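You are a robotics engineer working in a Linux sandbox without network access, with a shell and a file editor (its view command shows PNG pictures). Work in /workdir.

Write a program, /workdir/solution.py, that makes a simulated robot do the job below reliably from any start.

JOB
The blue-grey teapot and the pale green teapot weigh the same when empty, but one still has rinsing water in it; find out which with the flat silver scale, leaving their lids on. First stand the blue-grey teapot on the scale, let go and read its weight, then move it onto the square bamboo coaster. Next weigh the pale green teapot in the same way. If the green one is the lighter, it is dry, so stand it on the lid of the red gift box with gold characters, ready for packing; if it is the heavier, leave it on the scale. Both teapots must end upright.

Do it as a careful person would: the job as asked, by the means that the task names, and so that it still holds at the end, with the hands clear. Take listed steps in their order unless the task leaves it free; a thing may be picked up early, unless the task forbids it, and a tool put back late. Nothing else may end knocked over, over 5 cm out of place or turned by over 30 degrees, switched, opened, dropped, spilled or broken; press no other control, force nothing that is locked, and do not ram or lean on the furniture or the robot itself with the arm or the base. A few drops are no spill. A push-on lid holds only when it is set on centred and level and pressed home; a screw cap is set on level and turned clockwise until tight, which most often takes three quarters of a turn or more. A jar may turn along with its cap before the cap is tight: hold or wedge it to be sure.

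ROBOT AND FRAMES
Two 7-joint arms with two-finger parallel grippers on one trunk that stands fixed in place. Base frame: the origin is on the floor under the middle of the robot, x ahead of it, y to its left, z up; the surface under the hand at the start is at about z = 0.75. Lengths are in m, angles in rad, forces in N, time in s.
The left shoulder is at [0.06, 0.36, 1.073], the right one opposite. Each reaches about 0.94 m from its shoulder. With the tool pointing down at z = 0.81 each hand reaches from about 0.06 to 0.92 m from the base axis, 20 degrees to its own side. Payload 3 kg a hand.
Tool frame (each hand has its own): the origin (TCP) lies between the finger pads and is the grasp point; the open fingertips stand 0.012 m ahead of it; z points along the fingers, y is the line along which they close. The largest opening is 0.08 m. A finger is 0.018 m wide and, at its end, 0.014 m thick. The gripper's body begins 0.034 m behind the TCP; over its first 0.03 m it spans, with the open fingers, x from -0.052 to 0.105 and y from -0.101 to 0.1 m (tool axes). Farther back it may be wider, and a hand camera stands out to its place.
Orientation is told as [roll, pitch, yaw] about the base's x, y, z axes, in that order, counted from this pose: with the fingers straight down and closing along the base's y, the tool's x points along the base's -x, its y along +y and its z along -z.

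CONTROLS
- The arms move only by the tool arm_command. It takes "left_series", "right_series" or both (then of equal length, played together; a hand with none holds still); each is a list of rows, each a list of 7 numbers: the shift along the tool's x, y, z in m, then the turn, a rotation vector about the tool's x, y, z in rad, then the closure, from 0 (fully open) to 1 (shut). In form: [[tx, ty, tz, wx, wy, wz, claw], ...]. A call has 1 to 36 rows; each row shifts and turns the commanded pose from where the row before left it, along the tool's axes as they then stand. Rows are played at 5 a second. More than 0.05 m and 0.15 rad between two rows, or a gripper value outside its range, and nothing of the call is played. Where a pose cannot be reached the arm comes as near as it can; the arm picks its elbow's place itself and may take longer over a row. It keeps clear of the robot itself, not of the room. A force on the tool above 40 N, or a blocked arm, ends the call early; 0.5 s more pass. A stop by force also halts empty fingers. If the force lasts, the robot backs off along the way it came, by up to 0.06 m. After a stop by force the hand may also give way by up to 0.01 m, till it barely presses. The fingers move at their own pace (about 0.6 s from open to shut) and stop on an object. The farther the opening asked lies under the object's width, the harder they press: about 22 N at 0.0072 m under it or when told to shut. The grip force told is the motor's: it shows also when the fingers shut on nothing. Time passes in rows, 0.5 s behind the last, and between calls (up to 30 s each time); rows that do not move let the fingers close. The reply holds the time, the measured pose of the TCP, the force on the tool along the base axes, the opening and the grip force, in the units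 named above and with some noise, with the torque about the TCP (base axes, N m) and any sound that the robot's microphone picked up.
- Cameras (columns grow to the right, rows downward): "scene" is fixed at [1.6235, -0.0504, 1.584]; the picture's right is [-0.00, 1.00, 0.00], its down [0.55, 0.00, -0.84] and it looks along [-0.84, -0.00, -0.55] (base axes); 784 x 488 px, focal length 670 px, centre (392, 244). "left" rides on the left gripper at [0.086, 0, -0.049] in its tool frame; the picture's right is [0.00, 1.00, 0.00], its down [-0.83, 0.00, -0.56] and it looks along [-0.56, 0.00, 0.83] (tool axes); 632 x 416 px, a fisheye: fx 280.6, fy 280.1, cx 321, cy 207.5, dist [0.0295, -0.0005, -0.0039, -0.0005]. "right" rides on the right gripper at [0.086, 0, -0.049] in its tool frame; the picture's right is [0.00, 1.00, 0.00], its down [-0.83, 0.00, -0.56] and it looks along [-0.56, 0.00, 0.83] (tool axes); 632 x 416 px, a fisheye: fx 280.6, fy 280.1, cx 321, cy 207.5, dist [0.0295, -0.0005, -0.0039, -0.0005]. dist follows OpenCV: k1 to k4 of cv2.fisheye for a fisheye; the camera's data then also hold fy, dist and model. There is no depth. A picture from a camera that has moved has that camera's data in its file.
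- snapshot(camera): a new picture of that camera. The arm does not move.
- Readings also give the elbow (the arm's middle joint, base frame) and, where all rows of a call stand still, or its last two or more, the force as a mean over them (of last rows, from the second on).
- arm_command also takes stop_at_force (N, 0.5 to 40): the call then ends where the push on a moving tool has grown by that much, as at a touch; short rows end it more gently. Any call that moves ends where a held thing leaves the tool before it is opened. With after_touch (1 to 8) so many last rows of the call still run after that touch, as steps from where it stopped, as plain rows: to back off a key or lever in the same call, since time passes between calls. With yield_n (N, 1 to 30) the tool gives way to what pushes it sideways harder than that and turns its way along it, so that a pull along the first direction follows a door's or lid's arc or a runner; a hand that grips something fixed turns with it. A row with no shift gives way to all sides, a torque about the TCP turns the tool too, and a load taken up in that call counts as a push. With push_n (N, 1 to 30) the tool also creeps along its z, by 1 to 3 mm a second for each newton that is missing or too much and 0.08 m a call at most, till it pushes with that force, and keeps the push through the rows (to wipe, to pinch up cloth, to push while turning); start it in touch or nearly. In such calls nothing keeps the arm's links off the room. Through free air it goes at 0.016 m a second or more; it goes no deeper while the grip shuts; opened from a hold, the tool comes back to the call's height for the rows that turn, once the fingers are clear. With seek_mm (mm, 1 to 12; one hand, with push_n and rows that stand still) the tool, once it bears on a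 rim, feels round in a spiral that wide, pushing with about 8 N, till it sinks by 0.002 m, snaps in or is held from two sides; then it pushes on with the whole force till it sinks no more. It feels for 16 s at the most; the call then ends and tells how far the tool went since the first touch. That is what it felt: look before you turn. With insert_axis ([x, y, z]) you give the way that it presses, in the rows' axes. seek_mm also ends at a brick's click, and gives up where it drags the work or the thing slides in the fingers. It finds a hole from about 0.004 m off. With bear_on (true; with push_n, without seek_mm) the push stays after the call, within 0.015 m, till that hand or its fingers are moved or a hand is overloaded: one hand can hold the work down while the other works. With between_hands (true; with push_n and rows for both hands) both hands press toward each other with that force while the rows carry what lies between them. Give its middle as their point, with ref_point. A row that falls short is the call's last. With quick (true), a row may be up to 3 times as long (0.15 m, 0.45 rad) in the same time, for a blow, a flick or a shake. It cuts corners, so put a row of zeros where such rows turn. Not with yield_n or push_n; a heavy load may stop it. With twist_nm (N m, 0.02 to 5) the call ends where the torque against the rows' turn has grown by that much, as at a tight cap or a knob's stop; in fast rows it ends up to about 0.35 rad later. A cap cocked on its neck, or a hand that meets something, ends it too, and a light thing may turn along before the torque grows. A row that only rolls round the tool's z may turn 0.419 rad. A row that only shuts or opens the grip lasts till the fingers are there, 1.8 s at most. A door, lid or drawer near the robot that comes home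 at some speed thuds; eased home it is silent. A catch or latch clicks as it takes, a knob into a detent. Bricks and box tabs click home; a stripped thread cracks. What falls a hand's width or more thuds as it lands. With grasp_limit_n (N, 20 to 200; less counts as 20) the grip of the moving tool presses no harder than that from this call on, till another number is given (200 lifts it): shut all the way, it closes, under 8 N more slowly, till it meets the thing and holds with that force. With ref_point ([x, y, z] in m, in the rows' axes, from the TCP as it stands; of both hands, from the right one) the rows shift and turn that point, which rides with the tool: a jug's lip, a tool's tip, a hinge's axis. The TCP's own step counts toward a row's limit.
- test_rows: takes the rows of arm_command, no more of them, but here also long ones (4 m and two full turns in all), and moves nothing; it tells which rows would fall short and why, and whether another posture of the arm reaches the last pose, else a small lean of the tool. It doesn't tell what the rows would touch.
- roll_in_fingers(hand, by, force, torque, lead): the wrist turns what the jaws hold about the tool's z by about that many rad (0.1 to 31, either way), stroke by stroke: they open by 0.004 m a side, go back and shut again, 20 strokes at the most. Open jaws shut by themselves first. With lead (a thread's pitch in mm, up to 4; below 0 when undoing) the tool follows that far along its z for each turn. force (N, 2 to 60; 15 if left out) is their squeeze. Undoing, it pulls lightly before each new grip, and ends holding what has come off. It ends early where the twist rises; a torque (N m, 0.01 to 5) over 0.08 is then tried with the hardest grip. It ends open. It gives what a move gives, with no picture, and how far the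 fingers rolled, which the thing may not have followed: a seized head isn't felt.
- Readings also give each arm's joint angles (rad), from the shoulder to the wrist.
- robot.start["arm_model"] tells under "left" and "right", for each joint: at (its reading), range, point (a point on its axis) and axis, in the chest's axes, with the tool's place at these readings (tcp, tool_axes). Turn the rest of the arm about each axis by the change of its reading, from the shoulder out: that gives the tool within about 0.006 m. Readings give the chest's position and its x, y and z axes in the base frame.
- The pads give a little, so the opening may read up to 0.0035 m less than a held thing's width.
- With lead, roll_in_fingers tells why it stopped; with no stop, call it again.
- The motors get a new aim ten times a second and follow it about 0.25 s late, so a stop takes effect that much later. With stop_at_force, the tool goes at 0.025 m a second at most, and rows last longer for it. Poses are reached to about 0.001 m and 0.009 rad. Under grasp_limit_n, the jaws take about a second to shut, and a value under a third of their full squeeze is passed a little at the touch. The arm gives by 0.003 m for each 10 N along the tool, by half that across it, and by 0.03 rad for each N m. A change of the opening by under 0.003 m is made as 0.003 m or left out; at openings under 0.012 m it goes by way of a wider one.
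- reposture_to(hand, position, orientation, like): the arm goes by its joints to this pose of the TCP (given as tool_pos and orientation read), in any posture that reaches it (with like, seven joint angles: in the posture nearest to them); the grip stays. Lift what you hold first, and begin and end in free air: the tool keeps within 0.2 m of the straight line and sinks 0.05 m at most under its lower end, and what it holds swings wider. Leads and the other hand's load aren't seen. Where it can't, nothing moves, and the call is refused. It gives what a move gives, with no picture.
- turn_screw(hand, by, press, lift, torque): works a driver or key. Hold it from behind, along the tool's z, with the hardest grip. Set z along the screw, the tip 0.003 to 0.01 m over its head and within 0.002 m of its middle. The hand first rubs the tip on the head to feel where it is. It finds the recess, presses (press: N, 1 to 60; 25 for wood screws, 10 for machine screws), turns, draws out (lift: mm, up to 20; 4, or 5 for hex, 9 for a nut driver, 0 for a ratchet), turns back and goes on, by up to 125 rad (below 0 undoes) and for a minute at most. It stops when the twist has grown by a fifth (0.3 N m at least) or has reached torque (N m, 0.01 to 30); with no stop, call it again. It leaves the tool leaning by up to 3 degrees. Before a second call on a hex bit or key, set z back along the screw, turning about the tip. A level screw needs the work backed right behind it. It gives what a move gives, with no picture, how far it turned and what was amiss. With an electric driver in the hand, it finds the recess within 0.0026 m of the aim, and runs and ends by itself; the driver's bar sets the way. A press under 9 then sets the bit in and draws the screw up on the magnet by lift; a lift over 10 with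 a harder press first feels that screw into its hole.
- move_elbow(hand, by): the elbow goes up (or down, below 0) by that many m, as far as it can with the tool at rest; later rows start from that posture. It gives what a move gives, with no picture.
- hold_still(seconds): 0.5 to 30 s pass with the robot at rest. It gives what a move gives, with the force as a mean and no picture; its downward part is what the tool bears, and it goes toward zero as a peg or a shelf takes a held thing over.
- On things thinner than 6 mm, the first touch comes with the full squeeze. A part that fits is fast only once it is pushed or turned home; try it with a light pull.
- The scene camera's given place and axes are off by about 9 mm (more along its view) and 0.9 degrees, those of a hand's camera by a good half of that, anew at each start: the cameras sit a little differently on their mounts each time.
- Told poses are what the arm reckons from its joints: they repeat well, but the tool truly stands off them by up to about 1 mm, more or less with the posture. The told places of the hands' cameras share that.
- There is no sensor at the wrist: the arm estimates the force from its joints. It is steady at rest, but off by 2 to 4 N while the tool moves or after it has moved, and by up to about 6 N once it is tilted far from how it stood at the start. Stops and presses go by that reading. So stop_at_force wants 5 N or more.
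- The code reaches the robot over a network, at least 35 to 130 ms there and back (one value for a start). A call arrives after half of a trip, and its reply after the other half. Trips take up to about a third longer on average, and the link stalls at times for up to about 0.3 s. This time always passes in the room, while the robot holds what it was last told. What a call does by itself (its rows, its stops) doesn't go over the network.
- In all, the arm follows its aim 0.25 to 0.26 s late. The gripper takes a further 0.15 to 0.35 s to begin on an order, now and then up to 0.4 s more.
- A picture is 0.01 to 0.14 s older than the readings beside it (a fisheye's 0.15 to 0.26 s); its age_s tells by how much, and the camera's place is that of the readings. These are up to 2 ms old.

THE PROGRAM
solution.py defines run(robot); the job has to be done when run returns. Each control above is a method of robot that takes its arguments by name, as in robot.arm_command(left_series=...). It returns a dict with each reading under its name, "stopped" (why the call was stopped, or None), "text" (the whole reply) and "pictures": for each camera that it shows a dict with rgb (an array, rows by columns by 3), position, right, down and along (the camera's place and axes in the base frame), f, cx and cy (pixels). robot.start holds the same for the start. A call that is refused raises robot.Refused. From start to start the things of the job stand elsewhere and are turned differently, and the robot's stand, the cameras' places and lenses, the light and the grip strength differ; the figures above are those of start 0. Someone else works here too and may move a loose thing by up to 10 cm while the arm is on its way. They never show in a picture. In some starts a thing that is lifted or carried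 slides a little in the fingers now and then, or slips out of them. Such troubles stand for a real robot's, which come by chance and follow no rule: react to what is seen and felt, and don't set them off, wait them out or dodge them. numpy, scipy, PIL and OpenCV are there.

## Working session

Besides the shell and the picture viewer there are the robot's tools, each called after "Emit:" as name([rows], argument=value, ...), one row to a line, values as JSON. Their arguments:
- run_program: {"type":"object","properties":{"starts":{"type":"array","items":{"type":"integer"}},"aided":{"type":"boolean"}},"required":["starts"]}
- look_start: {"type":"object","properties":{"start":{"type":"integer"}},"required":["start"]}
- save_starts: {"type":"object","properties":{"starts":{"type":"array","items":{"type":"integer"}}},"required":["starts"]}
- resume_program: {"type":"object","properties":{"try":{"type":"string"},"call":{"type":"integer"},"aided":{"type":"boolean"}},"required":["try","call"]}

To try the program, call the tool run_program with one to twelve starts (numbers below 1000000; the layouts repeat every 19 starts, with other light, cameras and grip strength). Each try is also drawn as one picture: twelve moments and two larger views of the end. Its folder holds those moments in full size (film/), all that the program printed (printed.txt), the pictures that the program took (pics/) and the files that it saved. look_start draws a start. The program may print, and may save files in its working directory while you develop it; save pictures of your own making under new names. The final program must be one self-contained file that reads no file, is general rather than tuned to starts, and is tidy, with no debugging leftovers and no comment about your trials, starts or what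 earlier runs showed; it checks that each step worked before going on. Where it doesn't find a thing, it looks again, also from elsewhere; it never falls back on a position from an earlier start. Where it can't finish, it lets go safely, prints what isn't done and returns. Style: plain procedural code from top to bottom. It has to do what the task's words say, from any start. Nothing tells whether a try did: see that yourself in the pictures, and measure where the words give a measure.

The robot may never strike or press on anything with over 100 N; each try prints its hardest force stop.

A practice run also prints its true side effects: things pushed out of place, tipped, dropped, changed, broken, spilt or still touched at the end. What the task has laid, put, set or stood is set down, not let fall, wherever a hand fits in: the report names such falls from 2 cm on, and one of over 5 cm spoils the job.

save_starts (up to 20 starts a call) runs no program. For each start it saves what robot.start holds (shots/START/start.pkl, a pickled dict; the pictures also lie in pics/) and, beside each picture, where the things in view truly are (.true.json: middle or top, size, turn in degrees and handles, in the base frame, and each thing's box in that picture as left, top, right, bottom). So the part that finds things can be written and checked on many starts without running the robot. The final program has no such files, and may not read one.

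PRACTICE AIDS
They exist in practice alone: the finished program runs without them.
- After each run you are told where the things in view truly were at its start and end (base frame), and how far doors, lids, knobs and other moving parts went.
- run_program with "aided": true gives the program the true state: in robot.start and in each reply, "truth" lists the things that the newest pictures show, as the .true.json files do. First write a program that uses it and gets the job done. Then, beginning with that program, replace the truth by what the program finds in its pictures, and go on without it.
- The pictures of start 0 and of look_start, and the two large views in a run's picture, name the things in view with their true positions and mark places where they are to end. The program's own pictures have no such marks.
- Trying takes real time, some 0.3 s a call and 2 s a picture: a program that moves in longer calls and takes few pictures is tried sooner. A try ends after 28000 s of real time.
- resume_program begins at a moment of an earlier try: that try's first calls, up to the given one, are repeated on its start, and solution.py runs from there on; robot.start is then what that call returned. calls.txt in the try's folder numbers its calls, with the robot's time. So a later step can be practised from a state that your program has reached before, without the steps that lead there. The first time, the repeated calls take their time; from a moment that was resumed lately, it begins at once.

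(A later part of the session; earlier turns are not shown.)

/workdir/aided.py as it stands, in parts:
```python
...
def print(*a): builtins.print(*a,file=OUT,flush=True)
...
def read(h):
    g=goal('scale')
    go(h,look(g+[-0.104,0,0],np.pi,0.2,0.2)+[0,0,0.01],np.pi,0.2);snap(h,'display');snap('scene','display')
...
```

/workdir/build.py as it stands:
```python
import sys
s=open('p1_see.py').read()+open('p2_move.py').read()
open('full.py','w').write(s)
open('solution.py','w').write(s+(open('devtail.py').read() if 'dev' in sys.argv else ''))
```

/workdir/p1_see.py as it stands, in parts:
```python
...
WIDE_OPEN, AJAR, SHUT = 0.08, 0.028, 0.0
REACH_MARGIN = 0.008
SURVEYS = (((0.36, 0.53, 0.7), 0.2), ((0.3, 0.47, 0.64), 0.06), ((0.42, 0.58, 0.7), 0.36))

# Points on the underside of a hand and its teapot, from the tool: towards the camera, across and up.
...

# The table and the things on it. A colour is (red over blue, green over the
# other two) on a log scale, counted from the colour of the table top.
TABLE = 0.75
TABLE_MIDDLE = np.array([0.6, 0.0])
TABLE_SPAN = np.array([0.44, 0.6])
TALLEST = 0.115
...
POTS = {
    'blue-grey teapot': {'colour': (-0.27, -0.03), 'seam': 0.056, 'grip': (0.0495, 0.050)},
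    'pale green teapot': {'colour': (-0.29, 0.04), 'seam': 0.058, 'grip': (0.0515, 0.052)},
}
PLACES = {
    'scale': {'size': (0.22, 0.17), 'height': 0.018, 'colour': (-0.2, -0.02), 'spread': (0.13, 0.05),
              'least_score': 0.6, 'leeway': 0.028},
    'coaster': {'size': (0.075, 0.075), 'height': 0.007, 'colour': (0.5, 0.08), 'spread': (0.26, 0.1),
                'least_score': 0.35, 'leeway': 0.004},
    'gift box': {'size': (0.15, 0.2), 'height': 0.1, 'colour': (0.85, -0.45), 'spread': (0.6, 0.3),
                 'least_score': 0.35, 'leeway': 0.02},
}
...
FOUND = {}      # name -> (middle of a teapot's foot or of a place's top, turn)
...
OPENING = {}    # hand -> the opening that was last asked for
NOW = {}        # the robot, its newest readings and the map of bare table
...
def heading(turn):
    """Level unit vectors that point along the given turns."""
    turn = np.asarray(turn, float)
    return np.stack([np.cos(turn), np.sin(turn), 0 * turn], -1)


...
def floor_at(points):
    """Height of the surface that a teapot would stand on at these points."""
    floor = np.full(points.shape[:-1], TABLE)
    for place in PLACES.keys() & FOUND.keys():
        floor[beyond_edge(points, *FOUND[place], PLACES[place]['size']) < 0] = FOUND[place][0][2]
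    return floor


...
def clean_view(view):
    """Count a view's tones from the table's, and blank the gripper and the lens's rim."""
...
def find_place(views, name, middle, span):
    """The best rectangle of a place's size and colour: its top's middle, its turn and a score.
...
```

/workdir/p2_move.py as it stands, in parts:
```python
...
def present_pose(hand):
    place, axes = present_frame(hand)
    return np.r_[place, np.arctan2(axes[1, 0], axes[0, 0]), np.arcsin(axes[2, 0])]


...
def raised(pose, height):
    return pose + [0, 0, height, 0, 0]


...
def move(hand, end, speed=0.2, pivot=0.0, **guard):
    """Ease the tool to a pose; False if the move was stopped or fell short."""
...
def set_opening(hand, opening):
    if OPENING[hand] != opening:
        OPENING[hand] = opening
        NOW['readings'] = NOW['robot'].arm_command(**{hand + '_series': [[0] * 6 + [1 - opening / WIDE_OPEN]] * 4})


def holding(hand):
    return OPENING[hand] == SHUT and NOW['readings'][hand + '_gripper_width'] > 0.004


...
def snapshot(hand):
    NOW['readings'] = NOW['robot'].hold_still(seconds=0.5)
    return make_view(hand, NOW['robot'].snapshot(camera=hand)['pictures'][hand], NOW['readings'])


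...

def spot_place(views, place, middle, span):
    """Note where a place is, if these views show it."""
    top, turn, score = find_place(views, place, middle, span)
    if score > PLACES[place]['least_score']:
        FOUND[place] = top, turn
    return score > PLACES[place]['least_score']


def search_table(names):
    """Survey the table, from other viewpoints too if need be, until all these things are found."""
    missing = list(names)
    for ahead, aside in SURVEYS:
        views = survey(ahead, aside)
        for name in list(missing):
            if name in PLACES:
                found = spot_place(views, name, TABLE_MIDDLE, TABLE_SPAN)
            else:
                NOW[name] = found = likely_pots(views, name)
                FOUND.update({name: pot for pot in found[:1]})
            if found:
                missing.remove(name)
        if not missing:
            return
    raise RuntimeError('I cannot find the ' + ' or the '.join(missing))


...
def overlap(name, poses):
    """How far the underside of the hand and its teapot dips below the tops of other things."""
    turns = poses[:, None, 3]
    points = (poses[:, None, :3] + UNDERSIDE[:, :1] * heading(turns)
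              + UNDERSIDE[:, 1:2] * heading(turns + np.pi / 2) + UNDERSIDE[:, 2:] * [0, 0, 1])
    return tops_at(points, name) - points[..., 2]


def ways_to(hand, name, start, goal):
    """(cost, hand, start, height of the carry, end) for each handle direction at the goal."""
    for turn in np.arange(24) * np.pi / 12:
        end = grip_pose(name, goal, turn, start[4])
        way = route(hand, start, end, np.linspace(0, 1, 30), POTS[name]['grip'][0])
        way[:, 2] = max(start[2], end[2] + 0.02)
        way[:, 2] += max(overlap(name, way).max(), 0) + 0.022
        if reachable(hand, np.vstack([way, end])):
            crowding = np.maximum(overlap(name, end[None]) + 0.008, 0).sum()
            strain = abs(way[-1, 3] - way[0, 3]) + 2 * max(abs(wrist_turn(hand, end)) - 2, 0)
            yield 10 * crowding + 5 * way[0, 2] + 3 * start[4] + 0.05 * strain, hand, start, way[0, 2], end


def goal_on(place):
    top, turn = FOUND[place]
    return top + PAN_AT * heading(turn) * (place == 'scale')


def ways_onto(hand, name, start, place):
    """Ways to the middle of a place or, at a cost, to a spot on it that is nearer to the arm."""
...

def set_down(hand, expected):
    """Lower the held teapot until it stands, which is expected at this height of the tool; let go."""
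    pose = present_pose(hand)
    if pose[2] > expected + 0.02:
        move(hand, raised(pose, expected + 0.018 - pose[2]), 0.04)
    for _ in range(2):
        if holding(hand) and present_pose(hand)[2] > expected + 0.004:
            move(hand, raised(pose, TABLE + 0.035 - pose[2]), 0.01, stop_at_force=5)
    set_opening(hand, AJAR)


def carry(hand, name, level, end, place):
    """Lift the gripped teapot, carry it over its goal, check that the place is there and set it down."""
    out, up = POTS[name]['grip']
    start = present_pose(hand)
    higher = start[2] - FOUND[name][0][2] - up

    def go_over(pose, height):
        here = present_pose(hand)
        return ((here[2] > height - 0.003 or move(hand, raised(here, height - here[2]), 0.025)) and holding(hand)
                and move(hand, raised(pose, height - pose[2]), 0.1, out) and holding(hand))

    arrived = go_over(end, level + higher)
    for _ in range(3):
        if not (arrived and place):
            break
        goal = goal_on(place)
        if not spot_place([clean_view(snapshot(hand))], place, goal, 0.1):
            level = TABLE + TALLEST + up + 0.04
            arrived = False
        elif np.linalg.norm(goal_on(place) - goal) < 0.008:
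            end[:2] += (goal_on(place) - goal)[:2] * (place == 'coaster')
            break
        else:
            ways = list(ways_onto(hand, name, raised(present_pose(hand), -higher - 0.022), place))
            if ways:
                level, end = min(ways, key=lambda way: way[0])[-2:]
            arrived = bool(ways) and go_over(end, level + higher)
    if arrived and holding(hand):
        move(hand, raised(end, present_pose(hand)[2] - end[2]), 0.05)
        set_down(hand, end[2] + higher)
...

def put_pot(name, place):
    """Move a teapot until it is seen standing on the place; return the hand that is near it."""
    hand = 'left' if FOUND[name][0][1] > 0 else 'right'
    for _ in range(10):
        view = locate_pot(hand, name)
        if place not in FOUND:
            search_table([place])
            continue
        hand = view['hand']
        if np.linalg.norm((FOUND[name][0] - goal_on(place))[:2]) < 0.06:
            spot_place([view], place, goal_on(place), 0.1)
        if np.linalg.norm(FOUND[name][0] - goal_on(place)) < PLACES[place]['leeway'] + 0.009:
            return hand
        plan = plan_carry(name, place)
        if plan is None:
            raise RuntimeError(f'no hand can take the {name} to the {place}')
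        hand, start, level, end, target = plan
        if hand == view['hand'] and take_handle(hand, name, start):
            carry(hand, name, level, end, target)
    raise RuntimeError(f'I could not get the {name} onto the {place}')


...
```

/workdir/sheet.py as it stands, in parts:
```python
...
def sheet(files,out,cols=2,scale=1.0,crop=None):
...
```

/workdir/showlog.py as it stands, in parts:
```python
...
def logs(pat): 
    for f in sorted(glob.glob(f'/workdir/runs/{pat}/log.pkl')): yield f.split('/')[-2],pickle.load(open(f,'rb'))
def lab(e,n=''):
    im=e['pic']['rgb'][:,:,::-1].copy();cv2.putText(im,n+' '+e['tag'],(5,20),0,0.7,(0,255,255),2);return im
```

```bash
cd /workdir && ls runs/013_start20 runs/013_start20/film && cat runs/013_start20/out.txt | head -300
```

```text
runs/013_start20:
calls.txt
film
film.png
log.pkl
out.txt
pics
printed.txt
solution.py

runs/013_start20/film:
00_0s.png
01_18s.png
02_42s.png
03_66s.png
04_86s.png
05_104s.png
06_124s.png
07_151s.png
08_185s.png
09_233s.png
10_279s.png
11_316s.png
  13.4    calibrate_mount ((view:left view:left view:left)) -> [-0.0054  0.0018  0.006   0.0006  0.0021  0.0028]
  29.3    calibrate_mount ((view:right view:right view:right)) -> [-0.0025 -0.0031  0.0026  0.0002 -0.0013 -0.0003]
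  29.3    find_place ((view:left view:left view:left view:right view:right view:right) scale [0.6 0. ] [0.44 0.6 ]) -> ([0.6495 0.22   0.768 ] 0.000 1.060)
  29.3    find_place ((view:left view:left view:left view:right view:right view:right) coaster [0.6 0. ] [0.44 0.6 ]) -> ([0.4444 0.2044 0.757 ] 0.000 0.700)
  29.3    find_place ((view:left view:left view:left view:right view:right view:right) gift box [0.6 0. ] [0.44 0.6 ]) -> ([ 0.52 -0.17  0.85] 0.000 0.681)
  29.3    handle_turn ((view:left view:left view:left view:right view:right view:right) blue-grey teapot [0.73 0.06 0.75]) -> (1.518 0.133)
  29.3    handle_turn ((view:left view:left view:left view:right view:right view:right) blue-grey teapot [1.0025 0.5175 0.75  ]) -> (4.555 0.085)
  29.3    handle_turn ((view:left view:left view:left view:right view:right view:right) blue-grey teapot [ 0.8175 -0.1825  0.75  ]) -> (2.513 0.167)
  29.3    likely_pots ((view:left view:left view:left view:right view:right view:right) blue-grey teapot) -> (([0.73 0.06 0.75] 1.518) ([1.0025 0.5175 0.75  ] 4.555) ([ 0.8175 -0.1825  0.75  ] 2.513))
  29.3    handle_turn ((view:left view:left view:left view:right view:right view:right) pale green teapot [ 0.7975 -0.29    0.75  ]) -> (0.017 0.125)
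  29.3    handle_turn ((view:left view:left view:left view:right view:right view:right) pale green teapot [0.73 0.06 0.75]) -> (1.518 0.084)
  29.3    likely_pots ((view:left view:left view:left view:right view:right view:right) pale green teapot) -> (([ 0.7975 -0.29    0.75  ] 0.017) ([0.73 0.06 0.75] 1.518))
  29.3 > put_pot (blue-grey teapot scale)
  47.5       true blue [0.73 0.06] 0.75 turn 1.571 tilt 0 handle in tool 
  47.5    find_pot (view:left blue-grey teapot [0.73 0.06 0.75] 0.130) -> ([0.73   0.0585 0.75  ] 0.822)
  47.5    handle_turn ((view:left) blue-grey teapot [0.73   0.0585 0.75  ] 1.518) -> (1.571 0.317)
  47.5    plan_carry (blue-grey teapot scale) -> (left [0.73   0.108  0.8    1.5708 0.    ] 0.861 [0.618  0.22   0.818  3.1416 0.    ] scale)
  47.5 > take_handle (left blue-grey teapot [0.73   0.108  0.8    1.5708 0.    ])
  51.1       true blue [0.73 0.06] 0.75 turn 1.571 tilt 0 handle in tool 
  51.1    find_pot (view:left blue-grey teapot [0.73   0.0585 0.75  ] 0.005) -> ([0.7305 0.0585 0.75  ] 0.650)
  57.8    move left [0.7302 0.108  0.812 ] at [0.7299, 0.1078, 0.8127] w 0.0283 F [-0.8, 0.4, 0.7]  
  60.3    move left [0.7302 0.108  0.8   ] at [0.7299, 0.1078, 0.7993] w 0.0283 F [0.1, 1.3, 1.3]  
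  62.2    opening 0.0 0.009 45.0 [0.73, 0.1079, 0.7992]
  62.2       true blue [0.73 0.06] 0.75 turn 1.571 tilt 0 handle in tool [16.  0. 15.]
  62.2    take_handle  -> True
  62.2 > carry (left blue-grey teapot 0.861 [0.618  0.22   0.818  3.1416 0.    ] scale)
  66.2    move left [0.73   0.1079 0.8602] at [0.7299, 0.1079, 0.8602] w 0.009 F [-0.7, 0.8, -0.4]  
  66.2       true blue [0.73 0.06] 0.811 turn 1.571 tilt 0 handle in tool [16.  0. 15.]
  70.2    move left [0.618  0.22   0.8602] at [0.6188, 0.2199, 0.8607] w 0.009 F [-0.9, 0.1, -0.7]  
  70.2       true blue [0.666  0.2188] 0.811 turn 3.124 tilt 0 handle in tool [17.  0. 16.]
  71.5       true blue [0.666  0.2188] 0.811 turn 3.124 tilt 0 handle in tool 
  71.5    find_place ((view:left) scale [0.6675 0.22   0.768 ] 0.100) -> ([0.651 0.22  0.768] 0.000 0.927)
  74.0    move left [0.618  0.22   0.8605] at [0.6173, 0.2203, 0.8604] w 0.009 F [-1.2, 1.2, -0.7]  
  74.0       true blue [0.665 0.22 ] 0.811 turn -3.142 tilt 1 handle in tool [16. -0. 15.]
  76.2    move left [0.6173 0.2203 0.8352] at [0.6174, 0.2206, 0.8359] w 0.009 F [-0.9, 1.7, -1.1]  
  76.2       true blue [0.665 0.22 ] 0.786 turn -3.142 tilt 0 handle in tool [16. -1. 16.]
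  79.6    move left [0.6173 0.2203 0.785 ] at [0.6174, 0.2202, 0.8173] w 0.009 F [-1.6, 0.6, -2.0] stopped in row 13 (left hand): the force on the tool changed by as muc 
  79.6       true blue [0.665 0.22 ] 0.768 turn -3.142 tilt 0 handle in tool [16. -0. 15.]
  81.6    opening 0.028 0.0281 0.0 [0.6175, 0.2201, 0.8174]
  81.6       true blue [0.666 0.22 ] 0.768 turn -3.142 tilt 0 handle in tool [17. -0. 15.]
  81.6    carry  -> None
  89.2       true blue [0.666 0.22 ] 0.768 turn -3.142 tilt 0 handle in tool 
  89.2    find_pot (view:left blue-grey teapot [0.667  0.2202 0.768 ] 0.130) -> ([0.667  0.2197 0.768 ] 0.853)
  89.2    handle_turn ((view:left) blue-grey teapot [0.667  0.2197 0.768 ] -3.140) -> (3.159 0.129)
  89.2    find_place ((view:left) scale [0.669 0.22  0.768] 0.100) -> ([0.6525 0.22   0.768 ] 0.000 0.995)
  89.2    put_pot  -> left
  93.7       true blue [0.666 0.22 ] 0.768 turn -3.142 tilt 0 handle in tool 
  93.7    find_place ((view:left) scale [0.6525 0.22   0.768 ] 0.100) -> ([0.6525 0.22   0.768 ] 0.000 1.002)
  93.7    read_display (view:left) -> 199
  97.7       true blue [0.666 0.22 ] 0.768 turn -3.142 tilt 0 handle in tool 
  97.7    find_place ((view:left) scale [0.6525 0.22   0.768 ] 0.100) -> ([0.6525 0.22   0.768 ] 0.000 0.963)
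  97.7    read_display (view:left) -> 199
  97.7 > put_pot (blue-grey teapot coaster)
 101.6       true blue [0.666 0.22 ] 0.768 turn -3.142 tilt 0 handle in tool 
 101.6    find_pot (view:left blue-grey teapot [0.667  0.2197 0.768 ] 0.130) -> ([0.667  0.2197 0.768 ] 0.859)
 101.6    handle_turn ((view:left) blue-grey teapot [0.667  0.2197 0.768 ] 3.159) -> (3.142 0.145)
 101.6    plan_carry (blue-grey teapot coaster) -> (left [0.6175 0.2197 0.818  3.1416 0.    ] 0.937 [0.3949 0.2044 0.807  3.1416 0.    ] coaster)
 101.6 > take_handle (left blue-grey teapot [0.6175 0.2197 0.818  3.1416 0.    ])
 105.3       true blue [0.666 0.22 ] 0.768 turn -3.142 tilt 0 handle in tool 
 105.3    find_pot (view:left blue-grey teapot [0.667  0.2197 0.768 ] 0.005) -> ([0.667  0.2202 0.768 ] 0.635)
 112.4    move left [0.6175 0.2199 0.83  ] at [0.618, 0.2194, 0.8296] w 0.0276 F [-1.0, 0.9, 2.3]  
 114.9    move left [0.6175 0.2199 0.818 ] at [0.6171, 0.2198, 0.8182] w 0.0276 F [-0.8, 0.8, 1.2]  
 116.9    opening 0.0 0.009 45.1 [0.6171, 0.2198, 0.8182]
 116.9       true blue [0.666 0.22 ] 0.768 turn -3.142 tilt 0 handle in tool [16.  0. 16.]
 116.9    take_handle  -> True
 116.9 > carry (left blue-grey teapot 0.937 [0.3949 0.2044 0.807  3.1416 0.    ] coaster)
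 119.1    move left [0.6171 0.2198 0.9372] at [0.6176, 0.2202, 0.8489] w 0.0 F [-0.2, 0.6, 0.8] stopped in row 8 (left hand): the held thing left the tool; the comman 
 119.1       true blue [0.652  0.2167] 0.768 turn 3.107 tilt 0 handle in tool [30. -1. 47.]
 121.9    carry  -> None
 123.8    move left [0.6176 0.2202 0.89  ] at [0.617, 0.2202, 0.8895] w 0.0 F [-0.4, -0.3, -0.3]  
 123.8       true blue [0.652  0.2167] 0.768 turn 3.107 tilt 0 handle in tool [29. -1. 87.]
 126.0    opening 0.08 0.08 0.1 [0.617, 0.2202, 0.8895]
 126.0       true blue [0.652  0.2167] 0.768 turn 3.107 tilt 0 handle in tool [29. -1. 87.]
 129.2       true blue [0.652  0.2167] 0.768 turn 3.107 tilt 0 handle in tool 
 129.2    find_pot (view:left blue-grey teapot [0.6671 0.22   0.768 ] 0.130) -> ([0.6536 0.216  0.768 ] 0.537)
 129.2    handle_turn ((view:left) blue-grey teapot [0.6536 0.216  0.768 ] None) -> (3.089 0.101)
 129.2    plan_carry (blue-grey teapot coaster) -> (left [0.6042 0.2185 0.818  3.0892 0.    ] 0.937 [0.3949 0.2044 0.807  3.1416 0.    ] coaster)
 129.2 > take_handle (left blue-grey teapot [0.6042 0.2185 0.818  3.0892 0.    ])
 133.0       true blue [0.652  0.2167] 0.768 turn 3.107 tilt 0 handle in tool 
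 133.0    find_pot (view:left blue-grey teapot [0.6536 0.216  0.768 ] 0.005) -> ([0.6526 0.216  0.768 ] 0.460)
 140.0    move left [0.6037 0.2185 0.83  ] at [0.6041, 0.2181, 0.8293] w 0.0283 F [-0.1, 1.2, 1.3]  
 142.4    move left [0.6037 0.2185 0.818 ] at [0.6033, 0.2187, 0.8186] w 0.0283 F [-0.9, 0.7, 1.4]  
 144.3    opening 0.0 0.009 45.8 [0.6033, 0.2189, 0.8186]
 144.3       true blue [0.652  0.2165] 0.768 turn 3.089 tilt 0 handle in tool [15. -1. 17.]
 144.3    take_handle  -> True
 144.3 > carry (left blue-grey teapot 0.937 [0.3949 0.2044 0.807  3.1416 0.    ] coaster)
 150.6    move left [0.6033 0.2189 0.9376] at [0.6029, 0.2188, 0.9381] w 0.009 F [-2.1, 2.0, -2.1]  
 150.6       true blue [0.652  0.2165] 0.887 turn 3.089 tilt 0 handle in tool [16.  0. 16.]
 154.2    move left [0.3949 0.2044 0.9376] at [0.3956, 0.2044, 0.9377] w 0.009 F [-0.4, 0.6, -0.7]  
 154.2       true blue [0.444 0.205] 0.886 turn -3.142 tilt 0 handle in tool [16. -0. 17.]
 155.5       true blue [0.444 0.205] 0.886 turn -3.142 tilt 0 handle in tool 
 155.5    find_place ((view:left) coaster [0.4444 0.2044 0.757 ] 0.100) -> ([0.4425 0.2062 0.757 ] 0.000 0.759)
 157.5    move left [0.393  0.2062 0.9377] at [0.3922, 0.2061, 0.938] w 0.009 F [-0.3, 0.2, -0.7]  
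 157.5       true blue [0.441 0.206] 0.887 turn -3.142 tilt 0 handle in tool [15.  0. 16.]
 161.9    move left [0.3922 0.2061 0.8256] at [0.3927, 0.2067, 0.8253] w 0.009 F [-0.9, 0.5, -0.4]  
 161.9       true blue [0.441 0.207] 0.775 turn -3.142 tilt 0 handle in tool [16.  0. 16.]
 165.0    move left [0.3922 0.2061 0.785 ] at [0.3925, 0.2067, 0.8081] w 0.009 F [-1.4, 0.4, -0.5] stopped in row 11 (left hand): the force on the tool changed by as muc 
 165.0       true blue [0.441 0.207] 0.757 turn -3.142 tilt 0 handle in tool [16.  0. 17.]
 167.0    opening 0.028 0.0281 0.0 [0.3924, 0.2067, 0.808]
 167.0       true blue [0.441 0.207] 0.757 turn -3.142 tilt 0 handle in tool [15.  0. 17.]
 167.0    carry  -> None
 174.5       true blue [0.441 0.207] 0.757 turn -3.142 tilt 0 handle in tool 
 174.5    find_pot (view:left blue-grey teapot [0.4419 0.2068 0.757 ] 0.130) -> ([0.4424 0.2058 0.757 ] 0.517)
 174.5    handle_turn ((view:left) blue-grey teapot [0.4424 0.2058 0.757 ] -3.140) -> (3.142 0.456)
 174.5    find_place ((view:left) coaster [0.4425 0.2062 0.757 ] 0.100) -> ([0.3806 0.345  0.757 ] 0.000 0.158)
 174.5    put_pot  -> left
 174.5 > put_pot (pale green teapot scale)
 185.7       true green [ 0.798  -0.2903] 0.75 turn 0.035 tilt 0 handle in tool 
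 185.7    find_pot (view:right pale green teapot [ 0.7975 -0.29    0.75  ] 0.130) -> ([ 0.7985 -0.2915  0.75  ] 0.704)
 185.7    handle_turn ((view:right) pale green teapot [ 0.7985 -0.2915  0.75  ] 0.017) -> (0.052 0.426)
 185.7    plan_carry (pale green teapot scale) -> (right [ 0.8499 -0.2888  0.802   0.0524  0.    ] 0.937 [0.6259 0.1942 0.82   3.6652 0.    ] scale)
 185.7 > take_handle (right pale green teapot [ 0.8499 -0.2888  0.802   0.0524  0.    ])
 189.4       true green [ 0.798  -0.2903] 0.75 turn 0.035 tilt 0 handle in tool 
 189.4    find_pot (view:right pale green teapot [ 0.7985 -0.2915  0.75  ] 0.005) -> ([ 0.7995 -0.291   0.75  ] 0.550)
 196.6    move right [ 0.8504 -0.2886  0.814 ] at [0.8508, -0.2888, 0.8143] w 0.0281 F [1.0, 0.4, 0.8]  
 199.0    move right [ 0.8504 -0.2886  0.802 ] at [0.8508, -0.2887, 0.8023] w 0.0281 F [0.8, 0.2, 2.4]  
 200.9    opening 0.0 0.0089 44.9 [0.8508, -0.2886, 0.8024]
 200.9       true green [ 0.798  -0.2903] 0.75 turn 0.035 tilt 0 handle in tool [15.  0. 17.]
 200.9    take_handle  -> True
 200.9 > carry (right pale green teapot 0.937 [0.6259 0.1942 0.82   3.6652 0.    ] scale)
 207.9    move right [ 0.8508 -0.2886  0.9374] at [0.851, -0.2883, 0.9366] w 0.0089 F [0.6, -0.2, -4.4]  
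 207.9       true green [ 0.798  -0.2905] 0.88 turn 0.052 tilt 2 handle in tool [15. -1. 17.]
 217.4    move right [0.6259 0.1942 0.9374] at [0.6255, 0.1948, 0.9371] w 0.0089 F [0.5, -1.6, -2.4]  
 217.4       true green [0.6707 0.222 ] 0.88 turn -2.618 tilt 2 handle in tool [15.  1. 17.]
 218.7       true green [0.6717 0.222 ] 0.881 turn -2.618 tilt 2 handle in tool 
 218.7    find_place ((view:right) scale [0.6705 0.22   0.768 ] 0.100) -> ([0.6485 0.22   0.768 ] 0.000 0.982)
 221.1    move right [0.6259 0.1942 0.9372] at [0.6265, 0.1935, 0.9359] w 0.0089 F [0.3, 0.0, -1.6]  
 221.1       true green [0.6717 0.221 ] 0.879 turn -2.618 tilt 3 handle in tool [15.  1. 16.]
 225.1    move right [0.6265 0.1935 0.8384] at [0.6272, 0.1942, 0.8394] w 0.0089 F [-0.8, -0.4, -1.8]  
 225.1       true green [0.6727 0.221 ] 0.782 turn -2.618 tilt 2 handle in tool [15.  0. 16.]
 228.5    move right [0.6265 0.1935 0.785 ] at [0.627, 0.1949, 0.8228] w 0.0089 F [-0.2, -1.0, -2.3] stopped in row 13 (right hand): the force on the tool changed by as mu 
 228.5       true blue [0.441 0.207] 0.757 turn -3.142 tilt 0 handle in tool [211. 135.  31.]
 228.5       true green [0.6727 0.222 ] 0.768 turn -2.618 tilt 1 handle in tool [15.  1. 18.]
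 230.5    opening 0.028 0.0279 0.0 [0.6271, 0.1948, 0.8225]
 230.5       true blue [0.441 0.207] 0.757 turn -3.142 tilt 0 handle in tool [210. 135.  33.]
 230.5       true green [0.6727 0.222 ] 0.768 turn -2.618 tilt 0 handle in tool [16.  0. 20.]
 230.5    carry  -> None
 238.1       true green [0.6727 0.222 ] 0.768 turn -2.618 tilt 0 handle in tool 
 238.1    find_pot (view:right pale green teapot [0.6717 0.2205 0.768 ] 0.130) -> ([0.6727 0.221  0.768 ] 0.663)
 238.1    handle_turn ((view:right) pale green teapot [0.6727 0.221  0.768 ] -2.620) -> (3.665 0.391)
 238.1    find_place ((view:right) scale [0.6665 0.22   0.768 ] 0.100) -> ([0.65  0.22  0.768] 0.000 0.822)
 238.1    put_pot  -> right
 242.9       true blue [0.441 0.207] 0.757 turn -3.142 tilt 0 handle in tool 
 242.9       true green [0.6727 0.222 ] 0.768 turn -2.618 tilt 0 handle in tool 
 242.9    find_place ((view:right) scale [0.65  0.22  0.768] 0.100) -> ([0.65  0.22  0.768] 0.000 0.817)
 242.9    read_display (view:right) -> 159
 246.6       true blue [0.441 0.207] 0.757 turn -3.142 tilt 0 handle in tool 
 246.6       true green [0.6727 0.222 ] 0.768 turn -2.618 tilt 0 handle in tool 
 246.6    find_place ((view:right) scale [0.65  0.22  0.768] 0.100) -> ([0.65  0.22  0.768] 0.000 0.823)
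 246.6    read_display (view:right) -> 159
 246.6 > put_pot (pale green teapot gift box)
 257.4       true green [0.6727 0.222 ] 0.768 turn -2.618 tilt 0 handle in tool 
 257.4    find_pot (view:left pale green teapot [0.6727 0.221  0.768 ] 0.130) -> ([0.6732 0.222  0.768 ] 0.732)
 257.4    handle_turn ((view:left) pale green teapot [0.6732 0.222  0.768 ] 3.665) -> (3.683 0.248)
 257.4    plan_carry (pale green teapot gift box) -> (left [0.6291 0.1955 0.82   3.6826 0.    ] 0.944 [ 0.4703 -0.1833  0.902   3.4034  0.    ] gift box)
 257.4 > take_handle (left pale green teapot [0.6291 0.1955 0.82   3.6826 0.    ])
 261.0       true green [0.6727 0.222 ] 0.768 turn -2.618 tilt 0 handle in tool 
 261.0    find_pot (view:left pale green teapot [0.6732 0.222  0.768 ] 0.005) -> ([0.6732 0.222  0.768 ] 0.580)
 268.2    move left [0.6291 0.1955 0.832 ] at [0.6295, 0.1952, 0.8323] w 0.0278 F [-1.3, 1.2, 0.6]  
 270.6    move left [0.6291 0.1955 0.82  ] at [0.6286, 0.1963, 0.82] w 0.0278 F [-0.7, 0.4, 0.1]  
 272.5    opening 0.0 0.0089 45.5 [0.6287, 0.1962, 0.82]
 272.5       true green [0.6726 0.2222] 0.768 turn -2.601 tilt 0 handle in tool [18.  0. 17.]
 272.5    take_handle  -> True
 272.5 > carry (left pale green teapot 0.944 [ 0.4703 -0.1833  0.902   3.4034  0.    ] gift box)
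 278.9    move left [0.6287 0.1962 0.944 ] at [0.6294, 0.1953, 0.9447] w 0.0089 F [-1.2, 0.2, -1.4]  
 278.9       true green [0.6726 0.2212] 0.892 turn -2.601 tilt 1 handle in tool [18. -0. 17.]
 284.6    move left [ 0.4703 -0.1833  0.944 ] at [0.469, -0.1824, 0.9423] w 0.0089 F [-1.5, 1.0, -0.3]  
 284.6       true green [ 0.5197 -0.1694] 0.885 turn -2.880 tilt 3 handle in tool [16.  1. 15.]
 285.9       true green [ 0.5197 -0.1694] 0.885 turn -2.880 tilt 3 handle in tool 
 285.9    find_place ((view:left) gift box [ 0.52 -0.17  0.85] 0.100) -> ([ 0.51 -0.17  0.85] 0.000 0.581)
 287.8    move left [ 0.4603 -0.1833  0.944 ] at [0.4602, -0.1838, 0.9445] w 0.0089 F [-0.5, 0.7, -1.1]  
 287.8       true green [ 0.5107 -0.1704] 0.887 turn -2.880 tilt 3 handle in tool [16. -0. 15.]
 289.1       true green [ 0.5107 -0.1704] 0.887 turn -2.880 tilt 3 handle in tool 
 289.1    find_place ((view:left) gift box [ 0.51 -0.17  0.85] 0.100) -> ([ 0.5  -0.17  0.85] 0.000 0.546)
 291.0    move left [ 0.4503 -0.1833  0.9444] at [0.4505, -0.1839, 0.9446] w 0.0089 F [-0.1, 1.1, -0.9]  
 291.0       true green [ 0.5007 -0.1704] 0.887 turn -2.880 tilt 3 handle in tool [16.  0. 16.]
 292.3       true green [ 0.5007 -0.1704] 0.886 turn -2.880 tilt 3 handle in tool 
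 292.3    find_place ((view:left) gift box [ 0.5  -0.17  0.85] 0.100) -> ([ 0.495 -0.17   0.85 ] 0.000 0.520)
 294.1    move left [ 0.4503 -0.1833  0.9444] at [0.4497, -0.1829, 0.9445] w 0.0089 F [-0.6, 0.6, -0.7]  
 294.1       true green [ 0.4997 -0.1694] 0.887 turn -2.880 tilt 3 handle in tool [16. -0. 16.]
 296.4    move left [ 0.4497 -0.1829  0.92  ] at [0.4506, -0.1824, 0.9195] w 0.0089 F [-1.1, 0.5, -0.4]  
 296.4       true green [ 0.5007 -0.1694] 0.862 turn -2.880 tilt 3 handle in tool [16. -0. 16.]
 299.2    move left [ 0.4497 -0.1829  0.785 ] at [0.4502, -0.1828, 0.9062] w 0.0089 F [-1.4, 1.4, -0.2] stopped in row 10 (left hand): the force on the tool changed by as muc 
 299.2       true green [ 0.5007 -0.1694] 0.848 turn -2.880 tilt 3 handle in tool [16. -0. 16.]
 300.9    move left [ 0.4497 -0.1829  0.785 ] at [0.4502, -0.1828, 0.9041] w 0.0089 F [-2.1, 0.8, -0.7] stopped in row 5 (left hand): the force on the tool changed by as much 
 300.9       true green [ 0.5017 -0.1694] 0.852 turn -2.880 tilt 0 handle in tool [16. -0. 16.]
 302.9    opening 0.028 0.0279 0.0 [0.4502, -0.1828, 0.9045]
 302.9       true green [ 0.5007 -0.1694] 0.85 turn -2.880 tilt 0 handle in tool [16. -0. 19.]
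 302.9    carry  -> None
 310.2       true green [ 0.5007 -0.1694] 0.85 turn -2.880 tilt 0 handle in tool 
 310.2    find_pot (view:left pale green teapot [ 0.5    -0.1696  0.85  ] 0.130) -> ([ 0.503  -0.1686  0.85  ] 0.465)
 310.2    handle_turn ((view:left) pale green teapot [ 0.503  -0.1686  0.85  ] -2.882) -> (3.403 0.654)
 310.2    find_place ((view:left) gift box [ 0.495 -0.17   0.85 ] 0.100) -> ([ 0.52 -0.17  0.85] 0.000 0.621)
 310.2    put_pot  -> left
 315.7 cpu 25.47590553
```

View /workdir/runs/013_start20/film.png

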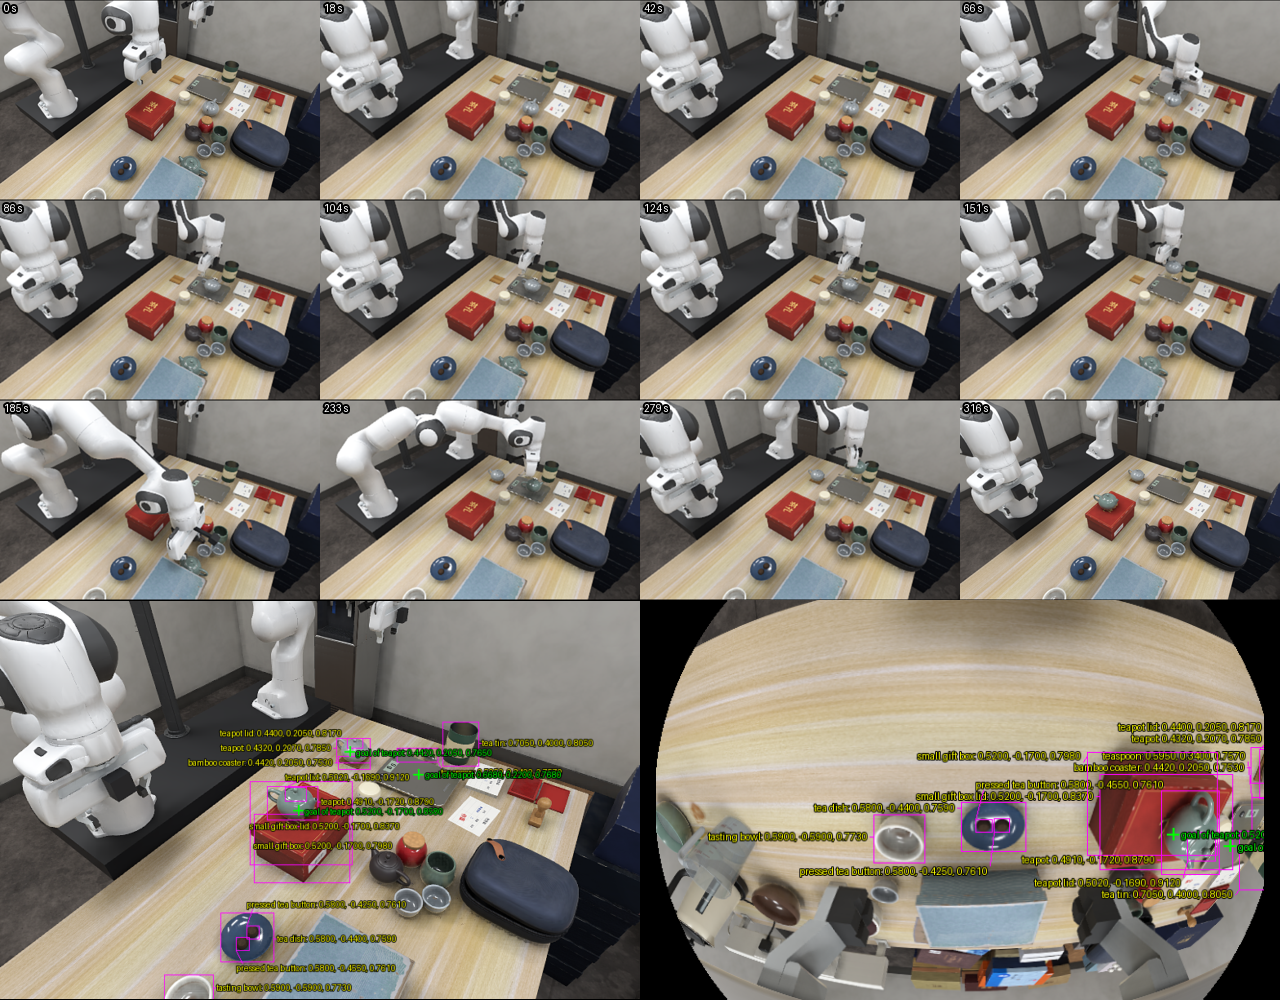

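```bash
cd /workdir && cat off.py showlog.py sheet.py && ls runs
```

```text
import importlib,sys,time,pickle,glob,numpy as np,cv2
from sheet import sheet
from showlog import logs
import p1_see as S
np.set_printoptions(precision=3,suppress=True,linewidth=220)
def truth_pot(T,n):
    t=T[n];a=np.radians(t['yaw']+180);c=np.array(t['centre'])-S.heading(a)*(0.009 if n=='blue' else 0.010);c[2]=t['foot_top_z'][0];return c,a
TN={'scale':'tea scale','coaster':'bamboo coaster','gift box':'small gift box lid'}
def truth_place(T,n):
    t=T[TN[n]];return np.r_[t['centre'][:2],t['foot_top_z'][1]],np.radians(t['yaw']+90)
PN={'blue':'blue-grey teapot','green':'pale green teapot'}
def setup(L):
    S.MOUNT.clear();S.WOOD.clear();S.FOUND.clear();V=[]
    for h in S.SIDE:
        vs=[S.make_view(h,e['pic'],e['r']) for e in L if e['cam']==h and e['tag'] in('start','survey')]
        S.MOUNT[h]=S.calibrate_mount(vs);S.WOOD[h]=S.wood_tone(vs);V+=[S.clean_view(v) for v in vs]
    T=[e for e in L if e['tag']=='survey'][-1]['T']
    return V,T
def view(e): return S.clean_view(S.make_view(e['cam'],e['pic'],e['r']))
import pickle,sys,glob
from sheet import *
from cam import *
def logs(pat): 
    for f in sorted(glob.glob(f'/workdir/runs/{pat}/log.pkl')): yield f.split('/')[-2],pickle.load(open(f,'rb'))
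def lab(e,n=''):
    im=e['pic']['rgb'][:,:,::-1].copy();cv2.putText(im,n+' '+e['tag'],(5,20),0,0.7,(0,255,255),2);return im
import cv2,sys,numpy as np,glob
def sheet(files,out,cols=2,scale=1.0,crop=None):
    ims=[]
    for f in files:
        im=cv2.imread(f) if isinstance(f,str) else f
        if crop: im=im[crop[1]:crop[3],crop[0]:crop[2]]
        im=cv2.resize(im,None,fx=scale,fy=scale,interpolation=cv2.INTER_CUBIC)
        if isinstance(f,str): cv2.putText(im,f.split('/')[-1],(5,20),0,0.6,(0,255,255),2)
        ims.append(im)
    H=max(i.shape[0] for i in ims);W=max(i.shape[1] for i in ims)
    ims=[cv2.copyMakeBorder(i,0,H-i.shape[0],0,W-i.shape[1],0) for i in ims]
    while len(ims)%cols: ims.append(ims[0]*0)
    cv2.imwrite(out,np.vstack([np.hstack(ims[i:i+cols]) for i in range(0,len(ims),cols)]))
002_start2
003_start2
004_start2
004_start3
005_start2
006_start0
006_start13
006_start5
007_start1
007_start13
007_start15
007_start17
007_start23
007_start29
007_start3
007_start8
008_start29
009_start29
010_start29
011_start1
012_start1
013_start20
```

```bash
cd /workdir && python - <<'E'
from showlog import *
for n,L in logs('013*'):
    ims=[lab(e,str(i)) for i,e in enumerate(L) if e['tag']=='carry']
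    sheet(ims[:4],'v/a.png',2,0.8)
E
cat runs/013_start20/calls.txt | head -20
```

```text
1 2.8 s arm_command
2 5.1 s arm_command
3 6.2 s hold_still
4 6.4 s snapshot
5 8.7 s arm_command
6 9.8 s hold_still
7 10.0 s snapshot
8 12.2 s arm_command
9 13.4 s hold_still
10 13.6 s snapshot
11 17.9 s arm_command
12 20.8 s arm_command
13 22.0 s hold_still
14 22.1 s snapshot
15 24.4 s arm_command
16 25.6 s hold_still
17 25.7 s snapshot
18 28.1 s arm_command
19 29.3 s hold_still
20 29.4 s snapshot
```

View /workdir/v/a.png

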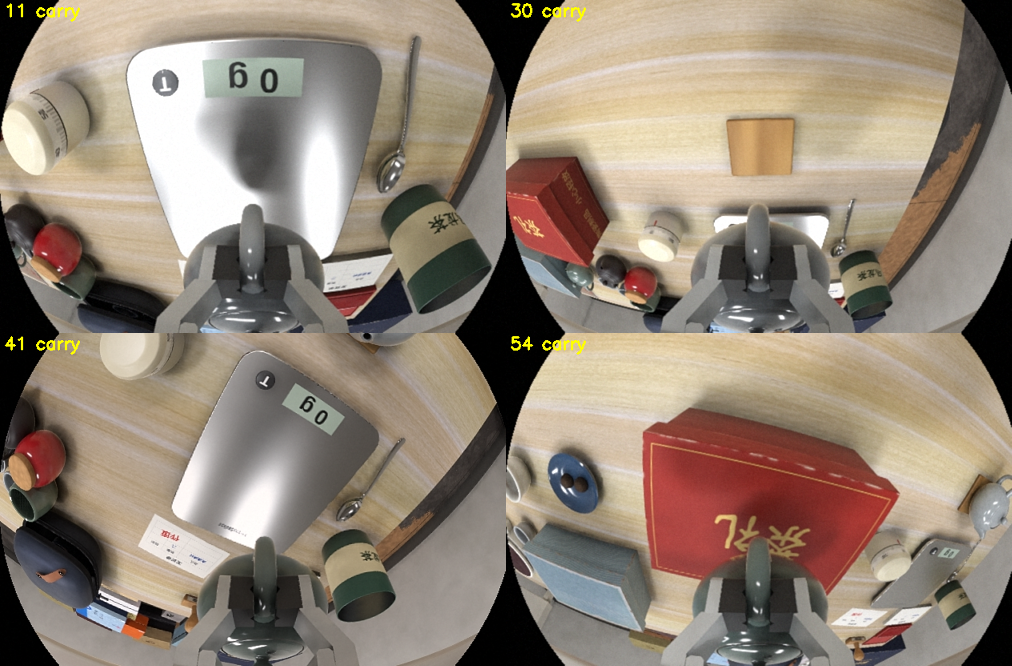

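```bash
cd /workdir && python - <<'E'
s=open('p1_see.py').read()
s=s.replace("'least_score': 0.6, 'leeway': 0.028}","'least_score': 0.6, 'slack': 0.0, 'leeway': 0.028}")
s=s.replace("'least_score': 0.35, 'leeway': 0.004}","'least_score': 0.35, 'slack': 0.004, 'leeway': 0.004}")
s=s.replace("'least_score': 0.35, 'leeway': 0.02}","'least_score': 0.35, 'slack': 0.02, 'leeway': 0.02}")
s=s.replace("""# The table and the things on it. A colour is (red over blue, green over the
# other two) on a log scale, counted from the colour of the table top.
""","""# The table and the things on it. A colour is (red over blue, green over the
# other two) on a log scale, counted from the colour of the table top. A place
# counts as moved when it is seen farther off than its slack, and a teapot may
# stand as far from its middle as its leeway.
""")
open('p1_see.py','w').write(s)
s=open('p2_move.py').read()
a=s.index("def spot_place"); b=s.index("def search_table")
s=s[:a]+'''def spot_place(views, place, middle, span):
    """Whether these views show a place; if it is new or has moved, note where it is."""
    top, turn, score = find_place(views, place, middle, span)
    if score < PLACES[place]['least_score']:
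        return False
    if place not in FOUND or np.linalg.norm(top - FOUND[place][0]) >= PLACES[place]['slack']:
        FOUND[place] = top, turn
    return True


'''+s[b:]
a=s.index("def set_down"); b=s.index("def put_pot")
s=s[:a]+'''def set_down(hand, expected):
    """Lower the held teapot until it stands, which is expected at this height of the tool; let go."""
    pose = present_pose(hand)
    if pose[2] > expected + 0.02:
        move(hand, raised(pose, expected + 0.018 - pose[2]), 0.04)
    for _ in range(2):
        if holding(hand):
            move(hand, raised(pose, TABLE + 0.035 - pose[2]), 0.01, stop_at_force=5)
        if present_pose(hand)[2] < expected + 0.004:
            break
    set_opening(hand, AJAR)


def hover(hand, name, pose, height):
    """Lift the held teapot and carry it level to above a pose; False if it did not get there."""
    here = present_pose(hand)
    if here[2] < height - 0.003 and not move(hand, raised(here, height - here[2]), 0.025):
        return False
    return holding(hand) and move(hand, raised(pose, height - pose[2]), 0.1, POTS[name]['grip'][0]) and holding(hand)


def carry(hand, name, level, end, place):
    """Carry the gripped teapot over its goal, check that the place is there and set it down.

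    A place that has moved is followed. If it is not seen, the teapot is taken back.
    """
    out, up = POTS[name]['grip']
    start = present_pose(hand)
    higher = start[2] - FOUND[name][0][2] - up
    for _ in range(3):
        if not hover(hand, name, end, level + higher):
            break
        if place:
            goal = goal_on(place)
            if not spot_place([clean_view(snapshot(hand))], place, goal, 0.11):
                level += 0.04
                continue
            if np.linalg.norm(goal_on(place) - goal) > PLACES[place]['leeway'] / 2:
                ways = list(ways_onto(hand, name, raised(present_pose(hand), -higher - CLEARANCE), place))
                if not ways:
                    break
                level, end = min(ways, key=lambda way: way[0])[-2:]
                continue
        set_down(hand, end[2] + higher)
        break
    if holding(hand):
        hover(hand, name, start, max(level + higher, present_pose(hand)[2]))
        set_down(hand, start[2])
        FOUND.pop(place, None)
    if OPENING[hand] == SHUT:
        print(f'The {name} slipped out of the fingers.')
        NOW['readings'] = NOW['robot'].hold_still(seconds=2)
    pose = present_pose(hand)
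    foot = pose[:3] - out * heading(pose[3])
    FOUND[name] = np.r_[foot[:2], floor_at(foot[None])], pose[3]


'''+s[b:]
s=s.replace("max(overlap(name, way).max(), 0) + 0.022","max(overlap(name, way).max(), 0) + CLEARANCE")
open('p2_move.py','w').write(s)
s=open('p1_see.py').read()
s=s.replace("REACH_MARGIN = 0.008\n","REACH_MARGIN = 0.008\nCLEARANCE = 0.022\n")
open('p1_see.py','w').write(s)
E
python build.py dev
```

```text
(no output)
```

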